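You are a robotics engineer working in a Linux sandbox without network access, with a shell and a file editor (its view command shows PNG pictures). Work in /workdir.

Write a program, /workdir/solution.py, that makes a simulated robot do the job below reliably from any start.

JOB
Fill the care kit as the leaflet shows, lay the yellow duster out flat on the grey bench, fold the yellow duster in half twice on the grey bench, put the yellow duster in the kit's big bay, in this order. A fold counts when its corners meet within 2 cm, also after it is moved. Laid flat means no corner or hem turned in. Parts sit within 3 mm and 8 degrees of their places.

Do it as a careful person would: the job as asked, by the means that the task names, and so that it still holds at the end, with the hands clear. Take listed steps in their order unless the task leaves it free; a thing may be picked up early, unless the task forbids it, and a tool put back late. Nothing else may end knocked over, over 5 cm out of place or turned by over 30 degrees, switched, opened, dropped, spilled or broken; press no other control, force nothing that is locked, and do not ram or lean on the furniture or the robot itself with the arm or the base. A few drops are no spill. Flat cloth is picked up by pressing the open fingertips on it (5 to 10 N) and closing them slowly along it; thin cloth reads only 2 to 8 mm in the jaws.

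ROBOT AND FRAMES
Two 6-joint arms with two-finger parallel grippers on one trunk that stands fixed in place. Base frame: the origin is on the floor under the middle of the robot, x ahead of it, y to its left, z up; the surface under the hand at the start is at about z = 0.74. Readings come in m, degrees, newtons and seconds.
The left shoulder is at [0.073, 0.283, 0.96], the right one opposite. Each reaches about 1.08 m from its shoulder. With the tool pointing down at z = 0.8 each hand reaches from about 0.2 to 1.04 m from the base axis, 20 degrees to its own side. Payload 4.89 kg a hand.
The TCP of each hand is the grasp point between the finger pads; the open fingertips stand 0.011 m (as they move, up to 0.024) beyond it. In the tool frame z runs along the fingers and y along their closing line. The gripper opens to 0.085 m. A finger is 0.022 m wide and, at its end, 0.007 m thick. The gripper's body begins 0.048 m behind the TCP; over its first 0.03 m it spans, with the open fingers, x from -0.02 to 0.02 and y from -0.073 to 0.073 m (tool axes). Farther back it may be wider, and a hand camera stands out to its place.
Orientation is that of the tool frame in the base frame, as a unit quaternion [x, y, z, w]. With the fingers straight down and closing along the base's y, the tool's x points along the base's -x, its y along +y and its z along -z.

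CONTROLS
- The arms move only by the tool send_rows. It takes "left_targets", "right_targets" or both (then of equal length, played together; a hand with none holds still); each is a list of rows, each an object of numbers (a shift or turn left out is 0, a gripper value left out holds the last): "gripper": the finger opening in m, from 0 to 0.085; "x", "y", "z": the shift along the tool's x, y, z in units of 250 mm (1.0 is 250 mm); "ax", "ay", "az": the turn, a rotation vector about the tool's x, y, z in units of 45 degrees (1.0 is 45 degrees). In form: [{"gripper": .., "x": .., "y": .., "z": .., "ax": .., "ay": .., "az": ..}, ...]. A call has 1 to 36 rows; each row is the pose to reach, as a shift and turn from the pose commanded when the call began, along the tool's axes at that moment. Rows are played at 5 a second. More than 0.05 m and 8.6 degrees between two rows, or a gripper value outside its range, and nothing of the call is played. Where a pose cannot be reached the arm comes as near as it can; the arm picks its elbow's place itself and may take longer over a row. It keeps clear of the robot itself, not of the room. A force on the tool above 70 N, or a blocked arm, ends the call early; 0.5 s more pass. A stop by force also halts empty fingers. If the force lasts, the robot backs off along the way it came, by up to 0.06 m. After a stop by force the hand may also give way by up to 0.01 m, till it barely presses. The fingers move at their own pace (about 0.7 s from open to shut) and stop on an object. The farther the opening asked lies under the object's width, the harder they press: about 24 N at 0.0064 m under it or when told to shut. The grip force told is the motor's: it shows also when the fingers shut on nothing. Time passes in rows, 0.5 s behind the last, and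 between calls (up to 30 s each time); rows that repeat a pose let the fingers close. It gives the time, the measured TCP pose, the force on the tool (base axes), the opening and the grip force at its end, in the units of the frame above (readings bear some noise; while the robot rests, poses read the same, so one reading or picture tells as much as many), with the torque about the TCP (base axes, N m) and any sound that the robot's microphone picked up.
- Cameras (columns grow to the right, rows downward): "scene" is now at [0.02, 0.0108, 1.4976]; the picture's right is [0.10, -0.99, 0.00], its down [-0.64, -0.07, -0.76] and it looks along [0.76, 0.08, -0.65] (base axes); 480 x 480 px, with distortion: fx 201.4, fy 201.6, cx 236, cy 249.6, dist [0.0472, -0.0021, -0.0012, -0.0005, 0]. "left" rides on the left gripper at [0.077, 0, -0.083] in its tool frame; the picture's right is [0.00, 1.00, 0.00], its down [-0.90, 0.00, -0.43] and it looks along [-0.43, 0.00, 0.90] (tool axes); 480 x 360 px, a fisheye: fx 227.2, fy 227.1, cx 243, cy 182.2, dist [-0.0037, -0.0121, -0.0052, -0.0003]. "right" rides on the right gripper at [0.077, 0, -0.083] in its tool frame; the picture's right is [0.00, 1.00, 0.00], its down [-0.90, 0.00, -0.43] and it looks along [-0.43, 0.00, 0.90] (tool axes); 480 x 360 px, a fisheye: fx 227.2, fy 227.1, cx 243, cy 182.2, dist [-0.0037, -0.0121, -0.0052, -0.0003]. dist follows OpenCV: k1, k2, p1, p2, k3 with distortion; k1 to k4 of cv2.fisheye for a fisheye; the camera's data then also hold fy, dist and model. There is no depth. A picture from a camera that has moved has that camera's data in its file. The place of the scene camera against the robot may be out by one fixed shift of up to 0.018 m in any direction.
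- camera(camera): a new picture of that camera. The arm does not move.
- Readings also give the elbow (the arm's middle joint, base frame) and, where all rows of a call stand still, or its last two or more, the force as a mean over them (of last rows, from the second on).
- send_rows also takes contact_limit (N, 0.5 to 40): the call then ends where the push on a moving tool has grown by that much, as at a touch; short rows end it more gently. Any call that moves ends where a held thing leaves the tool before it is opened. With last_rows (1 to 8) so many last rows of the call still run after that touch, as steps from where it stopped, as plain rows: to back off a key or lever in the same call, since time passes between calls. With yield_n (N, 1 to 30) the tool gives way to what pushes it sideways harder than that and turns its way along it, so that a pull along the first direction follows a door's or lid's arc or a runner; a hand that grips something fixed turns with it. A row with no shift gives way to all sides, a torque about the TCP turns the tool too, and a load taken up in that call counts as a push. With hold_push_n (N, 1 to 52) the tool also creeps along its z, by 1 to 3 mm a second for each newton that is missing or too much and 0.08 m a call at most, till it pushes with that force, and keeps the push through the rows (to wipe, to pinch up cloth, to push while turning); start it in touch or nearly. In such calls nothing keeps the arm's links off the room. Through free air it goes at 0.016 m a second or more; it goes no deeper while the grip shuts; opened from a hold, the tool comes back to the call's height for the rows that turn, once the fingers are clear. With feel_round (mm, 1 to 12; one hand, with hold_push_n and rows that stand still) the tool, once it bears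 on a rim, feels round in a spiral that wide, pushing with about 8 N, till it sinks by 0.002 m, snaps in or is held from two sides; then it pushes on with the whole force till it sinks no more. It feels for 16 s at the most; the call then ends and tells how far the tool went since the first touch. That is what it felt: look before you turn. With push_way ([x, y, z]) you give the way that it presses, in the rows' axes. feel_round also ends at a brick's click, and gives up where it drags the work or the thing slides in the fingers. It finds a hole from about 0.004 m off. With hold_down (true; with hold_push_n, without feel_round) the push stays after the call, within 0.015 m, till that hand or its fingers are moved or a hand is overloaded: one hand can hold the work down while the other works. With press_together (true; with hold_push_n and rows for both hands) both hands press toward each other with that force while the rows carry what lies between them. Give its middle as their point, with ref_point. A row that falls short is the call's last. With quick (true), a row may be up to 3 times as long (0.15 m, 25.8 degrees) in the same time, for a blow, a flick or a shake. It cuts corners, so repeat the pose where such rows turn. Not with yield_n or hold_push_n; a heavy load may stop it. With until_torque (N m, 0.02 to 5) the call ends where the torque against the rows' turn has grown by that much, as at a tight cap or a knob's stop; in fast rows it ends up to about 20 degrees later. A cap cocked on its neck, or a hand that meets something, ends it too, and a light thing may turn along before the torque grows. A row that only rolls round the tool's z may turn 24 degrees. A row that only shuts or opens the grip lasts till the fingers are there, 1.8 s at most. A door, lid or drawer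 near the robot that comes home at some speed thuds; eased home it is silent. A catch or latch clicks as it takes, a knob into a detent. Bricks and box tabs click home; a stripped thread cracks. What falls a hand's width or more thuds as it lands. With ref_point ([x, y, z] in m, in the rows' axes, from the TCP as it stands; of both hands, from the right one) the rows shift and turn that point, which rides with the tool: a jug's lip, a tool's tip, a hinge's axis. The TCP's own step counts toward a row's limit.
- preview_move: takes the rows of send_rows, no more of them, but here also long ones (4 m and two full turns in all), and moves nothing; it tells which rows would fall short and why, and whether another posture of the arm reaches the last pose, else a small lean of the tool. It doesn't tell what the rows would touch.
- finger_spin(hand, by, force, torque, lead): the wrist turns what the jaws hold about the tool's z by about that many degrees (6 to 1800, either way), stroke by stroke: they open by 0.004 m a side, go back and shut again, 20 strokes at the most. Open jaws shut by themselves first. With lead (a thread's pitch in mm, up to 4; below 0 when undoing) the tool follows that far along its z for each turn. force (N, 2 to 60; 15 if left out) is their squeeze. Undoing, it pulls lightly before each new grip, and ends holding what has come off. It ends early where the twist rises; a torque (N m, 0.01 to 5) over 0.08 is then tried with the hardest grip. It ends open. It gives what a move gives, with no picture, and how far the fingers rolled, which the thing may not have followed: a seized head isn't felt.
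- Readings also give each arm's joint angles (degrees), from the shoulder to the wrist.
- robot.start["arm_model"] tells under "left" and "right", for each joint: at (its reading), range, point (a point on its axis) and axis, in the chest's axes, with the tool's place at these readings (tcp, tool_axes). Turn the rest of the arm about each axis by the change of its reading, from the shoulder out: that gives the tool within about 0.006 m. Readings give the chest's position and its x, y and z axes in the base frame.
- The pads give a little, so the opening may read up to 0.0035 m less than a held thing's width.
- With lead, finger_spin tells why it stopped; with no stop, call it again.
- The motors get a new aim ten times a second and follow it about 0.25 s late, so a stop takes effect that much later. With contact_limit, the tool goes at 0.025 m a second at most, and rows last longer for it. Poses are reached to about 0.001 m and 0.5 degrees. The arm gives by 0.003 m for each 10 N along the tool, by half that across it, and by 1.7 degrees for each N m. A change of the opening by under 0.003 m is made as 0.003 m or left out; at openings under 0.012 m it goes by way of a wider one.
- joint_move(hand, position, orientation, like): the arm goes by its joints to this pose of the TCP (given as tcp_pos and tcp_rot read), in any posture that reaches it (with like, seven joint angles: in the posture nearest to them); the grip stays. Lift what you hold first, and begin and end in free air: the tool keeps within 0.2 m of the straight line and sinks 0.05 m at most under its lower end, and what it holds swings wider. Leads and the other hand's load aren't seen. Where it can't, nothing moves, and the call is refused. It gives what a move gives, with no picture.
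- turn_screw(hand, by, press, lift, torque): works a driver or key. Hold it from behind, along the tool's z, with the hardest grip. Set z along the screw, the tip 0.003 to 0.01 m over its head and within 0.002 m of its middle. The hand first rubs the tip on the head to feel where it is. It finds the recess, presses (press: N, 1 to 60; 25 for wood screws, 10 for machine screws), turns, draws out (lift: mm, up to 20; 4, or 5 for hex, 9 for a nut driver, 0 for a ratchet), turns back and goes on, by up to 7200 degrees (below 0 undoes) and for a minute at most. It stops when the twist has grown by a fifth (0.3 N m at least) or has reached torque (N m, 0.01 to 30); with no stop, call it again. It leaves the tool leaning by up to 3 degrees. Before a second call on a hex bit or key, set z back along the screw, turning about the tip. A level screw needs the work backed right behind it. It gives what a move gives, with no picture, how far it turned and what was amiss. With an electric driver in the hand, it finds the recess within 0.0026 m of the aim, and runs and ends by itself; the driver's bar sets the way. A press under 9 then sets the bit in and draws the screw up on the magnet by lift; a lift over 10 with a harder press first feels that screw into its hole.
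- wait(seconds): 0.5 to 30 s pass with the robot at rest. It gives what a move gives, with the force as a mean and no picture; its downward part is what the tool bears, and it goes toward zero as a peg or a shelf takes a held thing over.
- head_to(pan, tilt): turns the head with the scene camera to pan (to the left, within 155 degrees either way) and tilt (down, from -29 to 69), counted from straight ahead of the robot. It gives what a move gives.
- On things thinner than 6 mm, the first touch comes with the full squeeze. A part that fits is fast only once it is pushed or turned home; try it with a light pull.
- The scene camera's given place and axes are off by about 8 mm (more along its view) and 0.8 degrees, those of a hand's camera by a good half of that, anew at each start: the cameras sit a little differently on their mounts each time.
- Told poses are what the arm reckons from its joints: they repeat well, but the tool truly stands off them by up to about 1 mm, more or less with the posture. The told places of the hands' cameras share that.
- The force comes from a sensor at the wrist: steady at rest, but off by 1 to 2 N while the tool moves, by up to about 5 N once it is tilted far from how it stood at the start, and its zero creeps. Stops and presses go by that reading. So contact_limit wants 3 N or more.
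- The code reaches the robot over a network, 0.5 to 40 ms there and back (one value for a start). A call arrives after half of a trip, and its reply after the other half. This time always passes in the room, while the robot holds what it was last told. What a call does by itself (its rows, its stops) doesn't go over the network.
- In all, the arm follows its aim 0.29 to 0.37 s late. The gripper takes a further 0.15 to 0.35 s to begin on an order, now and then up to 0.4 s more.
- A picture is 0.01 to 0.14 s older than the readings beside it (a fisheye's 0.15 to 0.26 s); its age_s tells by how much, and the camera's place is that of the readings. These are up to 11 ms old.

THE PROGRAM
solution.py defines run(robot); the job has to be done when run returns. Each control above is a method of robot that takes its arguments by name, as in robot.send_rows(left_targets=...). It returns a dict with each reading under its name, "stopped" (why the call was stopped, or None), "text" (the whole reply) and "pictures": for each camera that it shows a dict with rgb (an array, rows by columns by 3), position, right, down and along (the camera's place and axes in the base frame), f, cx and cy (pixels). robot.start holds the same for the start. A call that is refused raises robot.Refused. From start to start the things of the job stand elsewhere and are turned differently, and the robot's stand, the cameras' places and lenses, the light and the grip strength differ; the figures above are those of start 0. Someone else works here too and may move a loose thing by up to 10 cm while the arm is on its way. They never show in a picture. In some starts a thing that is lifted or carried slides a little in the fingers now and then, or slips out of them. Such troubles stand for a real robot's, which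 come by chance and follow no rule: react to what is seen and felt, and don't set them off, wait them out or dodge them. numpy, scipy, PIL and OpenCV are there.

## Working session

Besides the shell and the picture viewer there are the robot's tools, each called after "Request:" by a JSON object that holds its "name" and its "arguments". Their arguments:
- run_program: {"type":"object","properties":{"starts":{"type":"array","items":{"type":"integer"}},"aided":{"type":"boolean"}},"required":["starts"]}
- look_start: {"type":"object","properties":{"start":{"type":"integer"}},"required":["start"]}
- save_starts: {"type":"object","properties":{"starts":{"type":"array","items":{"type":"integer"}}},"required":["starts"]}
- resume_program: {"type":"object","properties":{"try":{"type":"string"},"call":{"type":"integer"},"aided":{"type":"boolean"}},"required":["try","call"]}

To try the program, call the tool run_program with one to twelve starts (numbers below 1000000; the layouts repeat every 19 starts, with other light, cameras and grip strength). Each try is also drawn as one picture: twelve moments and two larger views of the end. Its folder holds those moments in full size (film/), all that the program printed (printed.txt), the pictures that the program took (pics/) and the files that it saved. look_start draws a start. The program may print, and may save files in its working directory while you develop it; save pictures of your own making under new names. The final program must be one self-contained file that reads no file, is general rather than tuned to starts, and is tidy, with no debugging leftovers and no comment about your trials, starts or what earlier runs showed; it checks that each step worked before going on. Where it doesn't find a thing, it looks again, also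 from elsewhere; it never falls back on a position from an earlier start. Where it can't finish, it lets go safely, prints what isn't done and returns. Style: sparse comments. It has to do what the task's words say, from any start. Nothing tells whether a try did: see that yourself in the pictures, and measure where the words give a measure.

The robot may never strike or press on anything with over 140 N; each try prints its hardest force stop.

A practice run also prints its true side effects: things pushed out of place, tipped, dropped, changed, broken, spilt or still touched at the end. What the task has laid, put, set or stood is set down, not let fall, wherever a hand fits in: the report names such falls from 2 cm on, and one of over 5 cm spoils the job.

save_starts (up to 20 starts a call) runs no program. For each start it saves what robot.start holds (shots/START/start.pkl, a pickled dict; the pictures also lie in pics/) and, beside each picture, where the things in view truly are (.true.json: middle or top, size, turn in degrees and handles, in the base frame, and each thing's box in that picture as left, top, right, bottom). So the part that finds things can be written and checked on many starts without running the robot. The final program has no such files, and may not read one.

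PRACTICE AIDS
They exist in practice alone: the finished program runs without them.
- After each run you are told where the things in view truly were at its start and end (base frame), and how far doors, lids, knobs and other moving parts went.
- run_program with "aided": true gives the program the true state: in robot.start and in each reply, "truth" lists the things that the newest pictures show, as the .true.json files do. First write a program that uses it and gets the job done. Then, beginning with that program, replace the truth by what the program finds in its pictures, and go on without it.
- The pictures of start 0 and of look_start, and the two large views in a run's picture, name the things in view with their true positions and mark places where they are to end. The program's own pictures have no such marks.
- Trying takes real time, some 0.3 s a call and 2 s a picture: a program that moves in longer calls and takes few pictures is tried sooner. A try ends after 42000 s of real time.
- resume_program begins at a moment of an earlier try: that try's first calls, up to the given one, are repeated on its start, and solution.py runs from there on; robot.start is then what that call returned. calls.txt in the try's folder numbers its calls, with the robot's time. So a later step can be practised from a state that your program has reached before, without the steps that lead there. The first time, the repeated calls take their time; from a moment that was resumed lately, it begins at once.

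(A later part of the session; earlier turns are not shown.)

```bash
cd /workdir && cat src/c2_duster.py
```

```text
# ---------------------------------------------------------------- spreading, folding and stowing the duster

def pose(arm, tip, yaw, lean=0):
    """The hand's pose with its shut fingertips at this place, its wrist ahead by lean, as far as its reach allows."""
    R = arm.leaning(tip + TIP * UP, turn([0, 1, 0], lean) @ down(yaw), 0.022)
    return tip - TIP * R[:, 2], R


def scooping(arm, tip, opening, dip, way=90):
    """The hand's pose and opening with its near fingertip at this place, lower than the far one by the angle dip."""
    R = turn(toward(way), -dip) @ down(way - 90 - 90 * arm.sign)
    return tip - fingertip(opening) * R[:, 2] + arm.sign * opening / 2 * R[:, 1], R, opening


class Duster:
    def __init__(self, scene):
        self.scene, self.rig = scene, scene.rig
        self.arms = self.rig.arms
        self.front = self.y = None
        self.last, self.missed, self.loose = np.zeros(3), [], 0

    def begin(self):
        scene = self.scene
        self.front, self.y = scene.front, scene.tray.p[1] - 0.305
        scene.duster = np.zeros((0, 3))
        scene.update()

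    def pack(self, kit):
        for _ in range(4):
            try:
                self.begin()
                self.turn_round(self.fold_again(self.fold(self.spread())))
                kit.inspect()
                self.scene.update()
                return self.stow()
            except Trouble as trouble:
                print("duster:", trouble)
                self.let_go()
        raise Trouble("the duster is not folded and in its bay")

    def lookout(self):
        return {arm: (*pose(arm, at([self.front + 0.17, self.y + arm.sign * 0.145], 1.02), -90 * arm.sign), OPEN)
                for arm in self.arms}

    def bare(self, grid):
        """Where nothing but the duster is yellow."""
        tray = self.scene.tray
        parts = (tray.outside(grid.xy) < 0.003) & (tray.local(grid.xy)[..., 0] > BAY[1, 0] + 0.008)
        return (grid.xy[..., 0] > self.front + 0.001) & ~parts & ~self.scene.leaflet.screens(grid.xy)

    def outline(self, views, right, left, z):
        grid = Grid([self.front - 0.02, self.y - right], [self.front + 0.55, self.y + left], 0.001)
        return Outline(views, grid, self.bare(grid), z)

    def look(self, z=BENCH + 0.002):
        def raised(arm, height, aside):
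            p = at(arm.p + [0, aside * arm.sign, 0], max(arm.p[2], height))
            return p, arm.leaning(p, arm.R, 0.012)

        self.rig.move({arm: [raised(arm, 0.88, 0.01), raised(arm, 0.97, 0.05), goal]
                       for arm, goal in self.lookout().items()}, rest=3)
        return self.outline([self.rig.look(arm) for arm in self.arms], 0.38, 0.44, z)

    def seek(self):
        """Looks for it all over the bench."""
        views = []
        for y in 0.35, 0, -0.35, -0.6:
            place = at([self.front + 0.17, self.y + y], 0)
            views += self.scene.views(self.scene.nearest(place), [(place, yaw, 0.3) for yaw in (-70, 70)])
        try:
            return self.outline(views, 0.7, 0.62, BENCH + 0.008)
        except Trouble:
            raise Lost("the duster is nowhere to be seen") from None

    def standing(self, arm, place, yaw, opening, tilt=np.eye(3)):
        """The pose with open fingertips just above this place; for reach it leans only about the closing line."""
        for pitch in sorted(range(-30, 31, 3), key=abs):
            R = tilt @ down(yaw, pitch)
            p = at(place, self.scene.level(place) + 0.009 + 0.011 * abs(R[2, 0])) - fingertip(opening) * R[:, 2]
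            if arm.reaches(p - 0.03 * R[:, 2], R, 0.008):
                break
        return p, R

    def abreast(self, middle, z, apart, way, yaws, lean=0):
        """Both hands' poses about this middle; way is the heading from the right one to the left one."""
        return {arm: pose(arm, at(middle, z) + arm.sign * apart / 2 * toward(way), way + yaws[arm], lean)
                for arm in self.arms}

    def approach(self, spots, opening):
        """The way from where the hands are down to these poses."""
        def above(arm, height, aside):
            p = spots[arm][0] + [0, aside * arm.sign, height]
            return p, arm.leaning(p, spots[arm][1], 0.012), opening

        return [{arm: (arm.p, arm.R) for arm in spots}, {arm: above(arm, 0.16, 0.07) for arm in spots},
                {arm: above(arm, 0.1, 0) for arm in spots}, spots]

    def clearance(self, spots, route, opening=PINCH):
        """The least room on the way to these poses and along the route; below 0 if the hands cannot go there."""
        if any(self.scene.headroom(p, R, opening) < 0.002 or p[0] < self.front + 0.012 or
               any(norm(p - miss) < 0.015 for miss in self.missed) for p, R in spots.values()):
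            return -1
        least, route = 0.03, self.approach(spots, opening) + route
        for k, (start, goal) in enumerate(zip(route, route[1:])):
            ways = {arm: arm.between(start[arm], goal[arm]) for arm in goal}
            angle = max(angle for angle, _ in ways.values())
            count = max(angle / 20, *(norm(goal[arm][0] - start[arm][0]) / 0.04 for arm in goal))
            for s in np.linspace(0, 1, 2 + int(count))[1:]:
                poses = {arm: way(s) for arm, (_, way) in ways.items()}
                if k > 2 and angle > 150 or not all(arm.reaches(*poses[arm], 0.003) for arm in poses):
                    return -1
                least = min(least, self.rig.gap(poses) - 0.018,
                            *(self.scene.room(arm, *poses[arm], opening)[0] - 0.002 for arm in poses))
                if least < 0:
                    return least
        return least

    def follow(self, route, speed=0.15, rest=0):
        self.rig.move({arm: [step[arm] for step in route] for arm in route[0]}, speed, rest)

    def descend(self, spots, opening):
        self.follow(self.approach(spots, opening)[1:-1], 0.2, 1)
        self.follow([spots], 0.06, 1)

    def press(self, arms, opening):
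        """Bears on the cloth with some ten newtons."""
        self.rig.play({arm: [(arm.p, arm.R, opening)] * 12 for arm in arms}, hold_push_n=8)
        self.rig.move({arm: [(arm.p - UP * np.clip(0.0003 * (10 - arm.force[2]), 0, 0.002),)] for arm in arms})

    def gather(self, spots):
        """Presses the open fingertips on the cloth and shuts them."""
        self.descend(spots, PINCH)
        grips = [PINCH] * 9 + [0.034, 0.024, 0.014, 0, 0, 0]
        self.rig.play({arm: [(arm.p, arm.R, grip) for grip in grips] for arm in spots}, hold_push_n=7)
        self.lift(spots)

    def lift(self, spots):
        self.rig.move({arm: [(arm.p + 0.012 * UP, None, 0)] for arm in spots}, 0.05, 1)
        empty = [spots[arm][0] for arm in spots if arm.width < 0.0012]
        self.missed = self.missed + empty if empty else []
        if empty:
            raise Trouble("the fingers did not get hold of it")

    def release(self, sweep=None):
        arms = [arm for arm in self.arms if arm.grip == 0]
        self.rig.move({arm: [(None, None, 0.04)] for arm in arms}, rest=1)
        if sweep:
            self.follow(sweep, 0.05)
        self.rise(arms)

    def rise(self, arms, height=0.04):
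        self.rig.move({arm: [(arm.p + height * UP, arm.leaning(arm.p + height * UP, arm.R, 0.008))] for arm in arms}, 0.1)

    def let_go(self):
        """Frees the hands; if it still hangs from one, that one lays it on the bench."""
        self.rig.settle(*self.arms)
        holders = [arm for arm in self.arms if arm.grip == 0 and arm.width > 0.001 and arm.p[2] > BENCH + 0.07]
        holder = max(holders, key=lambda arm: arm.width, default=None)
        for arm in self.arms:
            if arm.grip == 0 and arm is not holder:
                self.rig.go(arm, grip=PINCH, rest=1)
        if holder:
            other = self.rig.other(holder)
            p = at(other.p + [0, 0.1 * other.sign, 0], max(other.p[2], 0.95))
            self.rig.go(other, p, other.leaning(p, other.R, 0.012))
            self.scene.park(other)
            self.trail(holder, self.trail_route(holder, holder.p, holder.yaw()))

    def spread(self):
        """Lifts it and drags it out over the bench, until it lies flat."""
        best = stalled = 0
        for _ in range(14):
            try:
                outline = self.look()
            except Trouble as trouble:
                print("duster:", trouble)
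                outline, stalled = self.seek(), 2
            if outline.is_flat():
                return outline
            stalled = stalled + 1 if stalled > 1 or outline.area < min(best + 0.04, 0.6) else 0
            best = max(best, outline.area)
            try:
                plan = stalled < 2 and self.choose_drag(outline)
                self.last = np.zeros(3)
                if plan:
                    self.drag_out(*plan)
                else:
                    best = stalled = 0
                    self.unfurl(outline)
            except Trouble as trouble:
                print("duster:", trouble)
                self.let_go()
        raise Trouble("it does not come to lie flat")

    def trail_route(self, arm, place, yaw):
        """Straight up, and then down aslant across the bench."""
        near, far = (at([self.front + x, self.y + arm.sign * y], z) for x, y, z in ((0.05, -0.15, 1.16), (0.27, 0.1, 0.765)))
        return [{arm: pose(arm, tip, yaw)} for tip in (
            at(place, max(place[2], 0.86)), at(place, 1.16) + 0.3 * at(near - place, 0), near,
            0.2 * near + 0.8 * far - 0.03 * UP, far, at(far, BENCH + 0.008))]

    def trail(self, arm, route):
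        self.follow(route[:3], 0.15, 4)
        self.follow(route[3:], 0.12, 1)
        self.release()

    def unfurl(self, outline):
        """Hangs it from one hand, and lays it out again."""
        for arm in sorted(self.arms, key=lambda arm: -arm.sign * (outline.middle[1] - self.y / 2)):
            self.scene.park(self.rig.other(arm))
            self.scene.travel(arm, *self.lookout()[arm])
            for (place, way), side in itertools.product(outline.singles(), (90, -90)):
                spots = {arm: self.standing(arm, place, heading(way) + side, PINCH)}
                route = self.trail_route(arm, place, heading(way) + side)
                if self.clearance(spots, route) > 0:
                    self.gather(spots)
                    return self.trail(arm, route)
        self.missed = []
        raise Trouble("no hand finds a place to take it by")

    def drag_route(self, apart, yaws, away):
        y = self.y - max(apart / 2 - 0.138, 0)
        steps = ([(0.06, 1.11), (-0.025, 1.11), (-0.025, 0.855), (0.1, 0.8), (0.28, 0.772), (0.27, 0.745)] if away else
                 [(0.3, 1.075), (0.355, 1.035), (0.3, 0.985), (0.11, 0.8), (0.075, 0.772), (0.085, 0.745)])
        return [self.abreast([self.front + x, y], z, apart, 90, yaws) for x, z in steps]

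    def choose_drag(self, outline):
        for places, inward, hem in outline.pairs(self.last)[:12]:
            plans = []
            for (p, q), *turns in itertools.product((places, places[::-1]), (-180, 0), (0, -180)):
                way, apart, yaws = heading(p - q), norm(p - q), dict(zip(self.arms, turns))
                away = not hem or inward @ toward(way - 90) < 0
                spots = {arm: self.standing(arm, place, way + yaws[arm], PINCH) for arm, place in zip(self.arms, (p, q))}
                lifted = [self.abreast((p + q) / 2, z, apart, way, yaws) for z in (0.82, 0.92)]
                if abs(wrap(way - 90)) < 125:
                    room = self.clearance(spots, lifted + self.drag_route(apart, yaws, away))
                    plans.append((min(room, 0.01) + 0.004 * away * (room > 0) - 1e-5 * abs(wrap(way - 90)), room,
                                  spots, lifted, apart, yaws, away))
            best = max(plans, key=lambda plan: plan[0])
            if best[1] > 0:
                return best[2:]
        return None

    def drag_out(self, spots, lifted, apart, yaws, away):
        self.gather(spots)
        self.follow([*lifted, self.drag_route(apart, yaws, away)[0]], rest=3)
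        self.rig.move({arm: [(arm.p + [0, arm.sign * (0.44 - apart) / 2, 0],)] for arm in self.arms}, contact_limit=3)
        self.rig.settle(*self.arms)
        apart = max(norm(self.arms[0].p - self.arms[1].p) - 0.018, apart - 0.003)
        self.rig.move({arm: [(None, None, 0)] for arm in self.arms})
        if min(arm.width for arm in self.arms) < 0.001:
            raise Trouble("it slipped out of the fingers")
        route = self.drag_route(apart, yaws, away)
        self.follow(route[:2], 0.13, 4)
        self.follow(route[2:-1], 0.13, 1)
        self.follow(route[-1:], 0.05)
        self.last = toward(0 if away else 180)
        self.smooth(self.last)

    def smooth(self, way):
        """Opens the fingertips pressed on the pleats that they made, and strokes the corners outward."""
        steps = [(0, 0, 0)] * 6 + [(grip / 2, 0, grip) for grip in np.arange(0.012, 0.045, 0.004)]
        steps += [(0.022 + 0.015 * s, 0.006 * s, PINCH) for s in np.linspace(0, 1.2, 7).clip(0, 1)]
        self.rig.play({arm: [(arm.p + ahead * way + [0, aside * arm.sign, 0], arm.R, grip) for ahead, aside, grip in steps]
                       for arm in self.arms}, hold_push_n=4)
        self.rise(self.arms)

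    def fold(self, outline):
        """Lifts it by the middles of two hems, so that it hangs in half, and lays it down sideways."""
        a, b, c, d = outline.corners()
        near, far = (outline.points[np.argmin(norm(outline.points - middle))] for middle in ((a + b) / 2, (c + d) / 2))
        along = unit(far - near)
        places = near + 0.014 * along, far - 0.014 * along
        apart, plans = norm(far - near) - 0.028, []
        for y in sorted(self.y + np.linspace(-0.09, 0.09, 7), key=abs):
            side = 1 if y > self.y - 0.02 else -1
            for (p, q), *turns in itertools.product((places, places[::-1]), (0, 180), (0, 180)):
                way, yaws = heading(p - q), dict(zip(self.arms, turns))
                spots = {arm: self.standing(arm, place, way + yaws[arm], PINCH) for arm, place in zip(self.arms, (p, q))}
                route = [self.abreast((p + q) / 2, z, apart, way, yaws) for z in (0.8, 0.925)]
                route += [self.abreast([self.front + 0.175, y + side * s], z, apart, 180 * (abs(way) > 90), yaws)
                          for s, z in ((-0.19, 0.925), (-0.19, 0.886), (-0.07, 0.859), (0.055, 0.76), (0.07, 0.755),
                                       (0.07, 0.751), (0.1, 0.751))]
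                plans.append((self.clearance(spots, route), spots, route))
            room, spots, route = max(plans, key=lambda plan: plan[0])
            if room > 0.008:
                break
        if room < 0:
            raise Trouble("the hands have no room for the first fold")
        self.gather(spots)
        self.follow(route[:4], 0.12, 3)
        self.follow(route[4:-1], 0.1)
        self.release(route[-1:])
        self.loose = -side
        outline = self.look(BENCH + 0.004)
        self.check(outline, SIDE)
        return outline

    def check(self, outline, length, tolerance=0.014):
        if not outline.whole or abs(outline.sides() - 0.004 - [SIDE / 2, length] * 2).max() > tolerance:
            raise Trouble("its corners do not meet")

    def scoop(self, outline, layers):
        """Draws its near edge out over the bench's, where the near fingers lift all layers into the jaws."""
        a, b, c, d = outline.corners()
        apart, way = norm(a - b) - 0.032, heading(a - b)
        middle = at((a + b) / 2 - 0.016 * toward(way - 90), BENCH + 0.009)
        spots = {arm: scooping(arm, middle + arm.sign * apart / 2 * toward(way), 0.056, 0, way)[:2] for arm in self.arms}
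        if self.clearance(spots, []) < 0:
            raise Trouble("the hands have no room at its near edge")
        self.descend(spots, 0.056)
        edge = at([self.front - TRIM, middle[1]], BENCH)

        def step(ahead, high, opening, dip):
            return {arm: scooping(arm, edge + [ahead, arm.sign * apart / 2, high], opening, dip) for arm in self.arms}

        def play(table):
            steps = [step(*row) for a, b in zip(table, table[1:]) for row in np.linspace(a, b, 5)[1:]]
            self.rig.play({arm: [step[arm] for step in steps] for arm in self.arms})

        for more in 0, 0.004, 0.008:
            table = SCOOP - np.outer([1, 1, 1, 0.8, 0.3, 0, 0, 0, 0], [more, 0, 0, 0])
            self.press(self.arms, 0.056)
            self.follow([{arm: (at(p, arm.p[2]), R) for arm, (p, R, _) in step(*table[0]).items()}], 0.04)
            self.follow([step(*table[0])], 0.05)
            play(table)
            self.lift(spots)
            if self.holds(layers):
                return edge, apart, OVERHANG + more + FLANGE
            self.follow([step(*table[-1])], 0.05)
            play(table[[8, 7, 6, 5, 0]])
        raise Trouble("the fingers do not get all its layers")

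    def holds(self, layers):
        return min(arm.width for arm in self.arms) > (layers + 0.5) * LAYER

    def carry(self, middle, apart, steps, way=90):
        """The route of both hands with a scooped edge; the steps are (ahead of this middle, height)."""
        yaws = dict(zip(self.arms, (-180, 0)))
        return [self.abreast(middle + ahead * toward(way - 90), z, apart, way, yaws) for ahead, z in steps]

    def fold_again(self, outline):
        """Takes the near end over to the far one."""
        edge, apart, bite = self.scoop(outline, 2)
        length = outline.sides()[1::2].mean() - bite + FLANGE
        self.follow(self.carry(edge, apart, [(0.05, 0.8), (0.14, 0.855)]), 0.08, 2)
        grid = Grid(edge + [length - 0.08, -0.13, 0], edge + [length + 0.03, 0.13, 0], 0.001)
        _, _, c, d = Outline([self.rig.look(arm) for arm in self.arms], grid, self.bare(grid), BENCH + 0.003).corners()
        if abs(norm(d - c) - SIDE / 2) > 0.02:
            raise Trouble("its far end does not lie flat")
        middle = (c + d) / 2 + self.loose * ((norm(d - c) - apart) / 2 - 0.012) * unit(d - c)
        route = self.carry(middle, apart, [(-bite - 0.035, 0.8), (-bite - 0.004, 0.76), (-bite, 0.749),
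                                           (0.012 - bite, 0.754), (0.035 - bite, 0.775)], heading(d - c))
        self.follow(route[:3], 0.06, 1)
        self.release(route[3:])
        outline = self.look(BENCH + 0.007)
        self.check(outline, SIDE / 2)
        return outline

    def turn_round(self, outline):
        """Presses on its middle and swings it round, so that the open edge comes to the front."""
        a, b, c, d = outline.quad
        arm, yaw = self.rig.left, heading(a + d - b - c)
        self.scene.park(self.rig.right)
        spots = {arm: self.standing(arm, outline.middle, yaw, 0.075)}
        if self.clearance(spots, [], 0.075) < 0:
            raise Trouble("the hand has no room to turn it")
        self.descend(spots, 0.075)
        self.press([arm], 0.075)
        place = at([self.front + 0.12, np.clip(0, self.y - 0.07, self.y + 0.06)], arm.p[2])
        self.rig.move({arm: [(place,), (place, down(0)), (place, down(-90))]}, 0.05, 1)
        self.rig.play({arm: [(place + k * 0.008 * UP, arm.R, arm.grip) for k in range(1, 7)]})
        self.rise([arm], 0.1)

    def stow(self):
        """Takes it by its open edge, and lays it into the bay from the far side."""
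        tray = self.scene.tray
        outline = self.look(BENCH + 0.007)
        self.check(outline, SIDE / 2)
        edge, apart, bite = self.scoop(outline, 4)
        self.follow(self.carry(edge, apart, [(0.045, 0.82), (0.12, 0.92)]), 0.08)
        route = self.carry(tray.place((BAY[0, 0], 0), 0), apart, [
            (0.12, 0.92), (0.18, 0.905), (0.176, 0.9 - bite), (0.073 + bite, 0.82), (0.031 + bite, 0.778),
            (0.021 + bite, 0.758), (0.038, 0.767), (0.02, 0.8)], heading(tray.R[:, 1]))
        self.follow(route[:2], 0.1, 2)
        self.follow(route[2:6], 0.06, 1)
        self.release(route[6:])
        self.follow([route[0]])
        self.scene.park(self.rig.right)
        views = self.scene.views(self.rig.left, [(tray.place((-0.02, 0), 0), 0, 0.25)])
        outline = self.outline(views, 0, 0.5, FLOOR + 0.007)
        self.check(outline, SIDE / 2, 0.028)
        corners = tray.local(outline.quad)
        if (corners < BAY[0] - 0.004).any() or (corners > BAY[1] + 0.004).any():
            raise Trouble("it does not lie inside the bay")
```

```bash
cd /workdir && cat src/a_base.py
```

```text
"""Fills the care kit, then spreads the duster, folds it twice and lays it in the big bay."""
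import functools
import itertools

import cv2
import numpy as np
from scipy.ndimage import gaussian_filter1d, minimum_filter1d
from scipy.spatial.transform import Rotation

BENCH = 0.74
UP = np.array([0.0, 0.0, 1.0])
OPEN = 0.085
CORNERS = np.array(list(itertools.product((-1, 1), repeat=3)))


class Trouble(Exception):
    """A step did not go as planned."""


class Lost(Exception):
    """A thing of the job cannot be found any more."""


# ---------------------------------------------------------------- geometry

def unit(v):
    v = np.asarray(v, float)
    return v / (np.linalg.norm(v, axis=-1, keepdims=True) + 1e-12)


def norm(v):
    return np.linalg.norm(v, axis=-1)


def at(xy, z):
    return np.array([xy[0], xy[1], z], float)


def heading(v):
    return float(np.degrees(np.arctan2(v[1], v[0])))


def toward(degrees):
    return np.array([np.cos(np.radians(degrees)), np.sin(np.radians(degrees)), 0.0])


def wrap(degrees, period=360):
    return (degrees + period / 2) % period - period / 2


def turn(axis, degrees):
    return Rotation.from_rotvec(unit(axis) * np.radians(degrees)).as_matrix()


def aligning(a, b):
    """The least turn that takes direction a to b."""
    return turn(np.cross(a, b), heading([a @ b, norm(np.cross(a, b))]))


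def rotvec(R):
    return Rotation.from_matrix(R).as_rotvec()


def down(yaw=0.0, pitch=0.0):
    """Tool pointing down; at yaw 0 it closes along y, and pitch tips the fingers away from the camera."""
    return turn(UP, yaw) @ turn([0, 1, 0], 180 - pitch)


def fingertip(opening):
    """How far the fingertips stand beyond the TCP."""
    return 0.0571 * np.sqrt(1 - ((opening / 2 - 0.0048) / 0.0571) ** 2) - 0.0322


@functools.lru_cache(64)
def hand_boxes(opening):
    """Boxes (middles, half sizes) that fill the gripper, in the tool frame."""
    half, tip = opening / 2, fingertip(opening)
    finger = [(0.011, half, half + 0.0075, tip - 0.038, tip),
              (0.011, half, half + 0.015, tip - 0.045, tip - 0.018),
              (0.02, half - 0.004, half + 0.031, tip - 0.075, tip - 0.04),
              (0.02, 0, 0.05 + 0.55 * half, -0.11, -0.062)]
    boxes = [([-x, a, near], [x, b, far]) for x, *ys, near, far in finger for a, b in (ys, (-ys[1], -ys[0]))]
    boxes += [([-0.032, -0.04, -0.1], [0.032, 0.04, -0.07]), ([-0.045, -0.045, -0.3], [0.045, 0.045, -0.1]),
              ([0.03, -0.025, -0.125], [0.1, 0.025, -0.07]), ([-0.055, -0.03, -0.125], [-0.03, 0.03, -0.077])]
    low, high = np.array(boxes).transpose(1, 0, 2)
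    return (low + high) / 2, (high - low) / 2


# ---------------------------------------------------------------- cameras

# From shade to glare: the logarithms of brightness, red over green and green over blue, against the bench's grey.
COLOURS = {
    "cream": [(0.25, 0.08, 0.2), (0.55, 0.04, 0.13), (0.8, -0.03, 0.03), (1.15, -0.06, -0.02)],
    "white": [(0.4, 0.05, 0.06), (0.7, -0.06, -0.06), (1.1, -0.1, -0.07)],
    "orange": [(-0.9, 0.66, 0.75), (-0.2, 0.5, 1.15), (0.15, 0.33, 1.02), (0.5, 0.12, 0.62), (0.7, 0.07, 0.5)],
    "brown": [(-1.3, 0.34, 0.28), (-0.6, 0.58, 0.44), (0.15, 0.34, 0.38)],
    "black": [(-1.7, 0.07, 0.03), (-0.8, 0.12, 0.05), (-0.35, 0.12, 0.05)],
    "tan": [(-0.7, 0.35, 0.33), (-0.1, 0.27, 0.4), (0.3, 0.18, 0.33), (0.6, 0.07, 0.21)],
    "steel": [(-0.5, 0.04, 0.08), (0.35, 0.04, 0.09)],
    "bristle": [(-1.4, 0.1, 0.07), (-0.5, 0.17, 0.13), (0.15, 0.12, 0.13)],
    "green": [(-0.9, -0.6, 0.42), (-0.1, -0.86, 0.42), (0.3, -0.5, 0.23), (0.7, -0.2, 0.06)],
    "olive": [(-0.9, 0.06, 0.2), (0.05, 0.03, 0.19)],
    "red": [(-0.9, 1, 0.17), (-0.3, 1.25, 0.2), (0.15, 0.68, 0.11), (0.55, 0.27, 0)],
    "amber": [(-0.8, 0.66, 0.5), (-0.3, 0.6, 0.9), (0.1, 0.38, 0.85), (0.45, 0.17, 0.33)],
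    "grey": [(-0.9, 0, 0), (0.3, 0, 0)],
}


def pick(image, uv):
    """The image's values at these pixels; 0 outside it."""
    flat = np.asarray(uv, np.float32).reshape(-1, 2)
    padded = np.resize(flat, (len(flat) // 1024 + 1, 1024, 2)) if len(flat) else np.zeros((1, 1, 2), np.float32)
    values = cv2.remap(image, padded, None, cv2.INTER_LINEAR).reshape(-1, *image.shape[2:])
    return values[:len(flat)].reshape(np.shape(uv)[:-1] + image.shape[2:])


class View:
    """A picture of a hand's fisheye camera; mount is a correction of the camera's place, in its own axes."""

    def __init__(self, picture, hand, mount):
        self.rgb = np.asarray(picture["rgb"])
        u, _, v = np.linalg.svd(np.array([picture["right"], picture["down"], picture["along"]], float).T)
        self.told = np.array(picture["position"], float), u @ v
        self.focal = np.array([picture["f"], picture["fy"]])
        self.middle = np.array([picture["cx"], picture["cy"]])
        self.k = np.array(picture["dist"], float)
        self.hand = hand
        self.remount(mount)
        self.clear = self.unhidden()
        self.colour = self.balanced()
        self.tint = np.log(self.colour + 0.12) @ np.float32([[1 / 3, 1, 0], [1 / 3, -1, 1], [1 / 3, 0, -1]])
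        self.matches = {}

    def unhidden(self):
        """1 where the picture shows the room, 0 on the gripper and at the rim."""
        p, R, opening = self.hand
        clear = np.zeros(self.rgb.shape[:2], np.uint8)
        cv2.circle(clear, tuple(self.middle.astype(int).tolist()), int(self.focal[0]), 1, -1)
        for middle, size in list(zip(*hand_boxes(opening)))[:-3]:
            box = p + (middle + CORNERS * (size + 0.002)) @ R.T
            cv2.fillConvexPoly(clear, cv2.convexHull(self.project(box).astype(np.int32)), 0)
        clear[[0, -1]] = clear[:, [0, -1]] = 0
        return cv2.erode(clear, np.ones((3, 3))).astype(np.float32)

    def balanced(self):
        """The picture in units of the bench's grey."""
        rgb = self.rgb.astype(np.float32)
        pixels = cv2.blur(rgb, (5, 5))[self.clear > 0][::7]
        pixels = pixels[(pixels.max(1) > 35) & (pixels.max(1) < 190)] + 1
        grey = np.ones(3)
        for tolerance in (0.25, 0.15, 0.1):
            tint = pixels / grey
            spread = np.ptp(tint, axis=1) / tint.max(1)
            grey = np.median(pixels[spread <= max(tolerance, np.percentile(spread, 5))], 0)
        return (rgb / grey).astype(np.float32)

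    def match(self, name):
        """Near 1 where the picture has this colour."""
        if name not in self.matches:
            scale = np.float32([0.16, 0.05, 0.06]) + np.float32([0, 0.1, 0.12]) * np.abs(COLOURS[name]).max(0)
            keys, tint = np.float32(COLOURS[name] / scale), np.float32(self.tint / scale)
            far = np.inf
            for a, b in zip(keys, keys[1:]):
                share = np.clip((tint - a) @ (b - a) / ((b - a) @ (b - a)), 0, 1)
                far = np.minimum(far, ((tint - a - share[..., None] * (b - a)) ** 2).sum(-1))
            self.matches[name] = np.exp(-0.5 * far)
        return self.matches[name]

    def yellow(self):
        """From 0 to 1 as a pixel goes from the bench's, the wood's or a part's colour to the duster's."""
        _, red, yellow = np.moveaxis(cv2.GaussianBlur(self.tint, (0, 0), 0.7), -1, 0)
        return np.clip((yellow - 2 * red - 0.12) / 0.2, 0, 1) * (red > -0.25)

    def remount(self, mount):
        p, R = self.told
        self.p = p + R @ mount[:3]
        self.R = R @ Rotation.from_rotvec(mount[3:]).as_matrix()

    def project(self, points):
        q = (np.asarray(points, float) - self.p) @ self.R
        r = norm(q[..., :2]) + 1e-12
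        angle = np.minimum(np.arctan2(r, q[..., 2]), 1.5)
        bent = angle * np.polyval([*self.k[::-1], 1], angle ** 2)
        return q[..., :2] * (bent / r)[..., None] * self.focal + self.middle

    def sample(self, image, points):
        return pick(image, self.project(points))


class Grid:
    """A level raster: rows run along x, columns along y."""

    def __init__(self, low, high, cell):
        self.low, self.cell = np.array(low[:2], float), cell
        self.shape = tuple(np.ceil((np.array(high[:2]) - self.low) / cell).astype(int))
        self.xy = self.low + cell * np.stack(np.indices(self.shape), -1)

    def points(self, z):
        return np.dstack([self.xy, np.full(self.shape, z)])

    def place(self, index):
        return self.low + self.cell * np.asarray(index, float)

    def mosaic(self, views, images, z=BENCH):
        """The images laid on this level, each where its camera is the nearest; and how well a cell is seen."""
        points = self.points(z)
        weights = np.array([(view.sample(view.clear, points) > 0.99) * (0.4 / norm(points - view.p)) ** 8
                            for view in views])
        total = sum(w * view.sample(image, points) for w, view, image in zip(weights, views, images))
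        return total / (weights.sum(0) + 1e-9), weights.sum(0)

    def peaks(self, score, count, apart):
        score, found = score.copy(), []
        while len(found) < count and score.max() > 0:
            found.append(self.place(np.unravel_index(np.argmax(score), score.shape)))
            score[norm(self.xy - found[-1]) < apart] = 0
        return found


# ---------------------------------------------------------------- arms

class Arm:
    def __init__(self, side, start):
        self.side = side
        model = start["arm_model"][side]
        joints = np.array(model["point"])
        normal = np.array(model["axis"][1])
        planar = joints - np.outer(joints @ normal, normal)
        self.base = joints[0] + np.array(start["chest position"])
        self.links = norm(planar[3] - planar[1]), norm(planar[4] - planar[3])
        self.span = sum(self.links)
        along = np.array(model["axis"][6])
        self.wrist = abs((joints[6] - joints[5]) @ model["axis"][5])
        self.offset = (np.array(model["tcp"]) - joints[0]) @ normal
        self.length = abs((np.array(model["tcp"]) - joints[5]) @ along)
        self.sign = np.sign(self.base[1])
        self.parked = at([0.42, 0.38 if self.sign > 0 else -0.68], 1.02), down()
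        self.mount = np.zeros(6)
        self.grip = OPEN
        self.read(start)
        self.p, self.R = self.tcp, self.axes

    def read(self, reply):
        self.tcp = np.array(reply[self.side + "_tcp_pos"], float)
        self.axes = Rotation.from_quat(reply[self.side + "_tcp_rot"]).as_matrix()
        self.force = np.array(reply.get(self.side + "_mean force", reply[self.side + "_contact_force"]), float)
        self.width = float(reply[self.side + "_gripper_width"])

    def wrist_joints(self, p, R):
        """Where the wrist's last and first joint are for this pose, and the normal of the arm's plane."""
        last = p - R[:, 2] * self.length
        d = last - self.base
        normal = toward(heading(d) + 90 - np.degrees(np.arcsin(np.clip(self.offset / norm(d[:2]), -1, 1))))
        return last, last - self.wrist * unit(np.cross(R[:, 2], normal)) - self.offset * normal, normal

    def reaches(self, p, R, spare=0.015):
        _, first, normal = self.wrist_joints(p, R)
        return (0.22 < norm(first - self.base) < self.span - spare and abs(R[:, 2] @ normal) < 0.92
                and abs(self.roll(p, R)) < 168)

    def roll(self, p, R):
        normal = self.wrist_joints(p, R)[2]
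        return heading([normal @ R[:, 1], -normal @ R[:, 0]])

    def yaw(self):
        return heading((aligning(self.R[:, 2], -UP) @ self.R)[:, 1]) - 90

    def between(self, start, goal):
        """The turn that it takes, and the poses on the way; the wrist rolls the way that its range allows."""
        (p, R), (q, S) = start[:2], goal[:2]
        axis = np.cross(R[:, 2], S[:, 2])
        tilt = heading([R[:, 2] @ S[:, 2], norm(axis)])
        spin = heading((S[:, 0] @ turn(axis, tilt) @ R)[:2])
        spin += 360 * round((self.roll(p, R) - self.roll(q, S) - spin) / 360)
        return np.hypot(tilt, spin), lambda s: (p + s * (q - p), turn(axis, s * tilt) @ R @ turn(UP, s * spin))

    def leaning(self, p, R, spare=0.02):
        """R, tipped away from the shoulder as far as it takes to reach p."""
        axis = np.cross(p - self.base, UP)
        for degrees in range(0, 65, 2):
            if norm(self.wrist_joints(p, turn(axis, degrees) @ R)[1] - self.base) < self.span - spare:
                break
        return turn(axis, degrees) @ R

    def balls(self, p, R):
        """Balls (middle, radius) that fill the arm at this pose."""
        last, first, normal = self.wrist_joints(p, R)
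        side = np.sign(self.offset) * normal
        upper, fore = self.links
        d = min(norm(first - self.base), self.span)
        ahead = (upper ** 2 - fore ** 2 + d ** 2) / (2 * d)
        way = unit(first - self.base)
        elbow = self.base + ahead * way + np.sqrt(max(upper ** 2 - ahead ** 2, 0)) * unit(UP - way * way[2])
        knee = first + self.offset * normal
        x, y, z = R.T
        limbs = [(self.base + 0.138 * side, elbow + 0.138 * side, 0.065), (elbow, elbow + 0.16 * side, 0.065),
                 (elbow, first, 0.045), (first - 0.02 * side, knee, 0.042),
                 (knee + 0.02 * unit(knee - last), last, 0.042), (last - 0.02 * z, p - 0.1 * z, 0.042),
                 (p - 0.06 * z - 0.055 * y, p - 0.06 * z + 0.055 * y, 0.02), (p - 0.083 * z + 0.075 * x, p - 0.1 * z, 0.025),
                 (p - 0.06 * z, p + 0.01 * z, 0.018)]
        return (np.concatenate([np.linspace(a, b, 9) for a, b, _ in limbs]),
                np.repeat([radius for *_, radius in limbs], 9))

    def row(self, p, R, grip):
        shift = self.R.T @ (p - self.p) / 0.25
        spin = np.degrees(rotvec(self.R.T @ R)) / 45
        return dict(zip(("x", "y", "z", "ax", "ay", "az", "gripper"), map(float, [*shift, *spin, grip])))


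class Rig:
    """Both arms and the cameras, in base coordinates."""

    def __init__(self, robot):
        self.robot = robot
        self.left, self.right = Arm("left", robot.start), Arm("right", robot.start)
        self.arms = self.left, self.right

    def other(self, arm):
        return self.right if arm is self.left else self.left

    def gap(self, poses):
        """The room between the arms at these poses; an arm left out stays where it is."""
        (a, ra), (b, rb) = (arm.balls(*poses.get(arm, (arm.p, arm.R))[:2]) for arm in self.arms)
        return (norm(a[:, None] - b) - ra[:, None] - rb).min()

    def allows(self, arm, p, R, spare=0.008):
        """Whether the arm can take this pose while the other one is parked."""
        other = self.other(arm)
        return arm.reaches(p, R, spare) and self.gap({arm: (p, R), other: other.parked}) > 0.08

    def play(self, rows, **options):
        """Plays rows of (place, axes, opening) for each arm; tells why they were stopped, if they were."""
        count = len(next(iter(rows.values())))
        for first in range(0, count, 36):
            part = {arm: r[first:first + 36] for arm, r in rows.items()}
            targets = {arm.side + "_targets": [arm.row(*row) for row in r] for arm, r in part.items()}
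            reply = self.robot.send_rows(**targets, **options)
            stopped = reply["stopped"]
            for arm in self.arms:
                arm.read(reply)
            for arm, r in part.items():
                arm.p, arm.R, arm.grip = r[-1]
                astray = norm(arm.tcp - arm.p) > 0.012 or norm(rotvec(arm.R.T @ arm.axes)) > 0.08
                rested = len(r) > 2 and norm(r[-1][0] - r[-3][0]) < 1e-6 and norm(arm.force) < 4
                if stopped or astray or rested or "hold_push_n" in options:
                    arm.p, arm.R = arm.tcp, arm.axes
                if astray and not options:
                    stopped = stopped or "the %s hand fell short" % arm.side
            if stopped:
                return stopped
        return None

    def move(self, routes, speed=0.2, rest=0, **options):
        """Leads each arm through its waypoints (place, axes, opening); what is left out stays as it is."""
        last = {arm: (arm.p, arm.R, arm.grip) for arm in routes}
        rows = {arm: [] for arm in routes}
        for k in range(max(map(len, routes.values()))):
            goal = {}
            for arm, route in routes.items():
                given = (*route[k], None, None)[:3] if k < len(route) else (None,) * 3
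                goal[arm] = tuple(old if new is None else new for old, new in zip(last[arm], given))
            ways = {arm: arm.between(last[arm], goal[arm]) for arm in routes}
            steps = max(max(5 * norm(goal[arm][0] - last[arm][0]) / speed, ways[arm][0] / 8) for arm in routes)
            steps = max(1, int(np.ceil(steps - 1e-6)))
            for arm in routes:
                rows[arm] += [(*ways[arm][1](s), goal[arm][2]) for s in np.arange(1, steps + 1) / steps]
            last = goal
        stopped = self.play({arm: r + r[-1:] * rest for arm, r in rows.items()}, **options)
        if stopped and not options:
            raise Trouble(stopped)
        return stopped

    def go(self, arm, p=None, R=None, grip=None, **options):
        return self.move({arm: [(p, R, grip)]}, **options)

    def settle(self, *arms):
        """Rests, then takes the measured poses as the commanded ones."""
        reply = self.robot.wait(seconds=0.5)
        for arm in self.arms:
            arm.read(reply)
        for arm in arms:
            arm.p, arm.R = arm.tcp, arm.axes

    def look(self, arm):
        reply = self.robot.camera(camera=arm.side)
        return View(reply["pictures"][arm.side], (arm.tcp, arm.axes, arm.width), arm.mount)
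```

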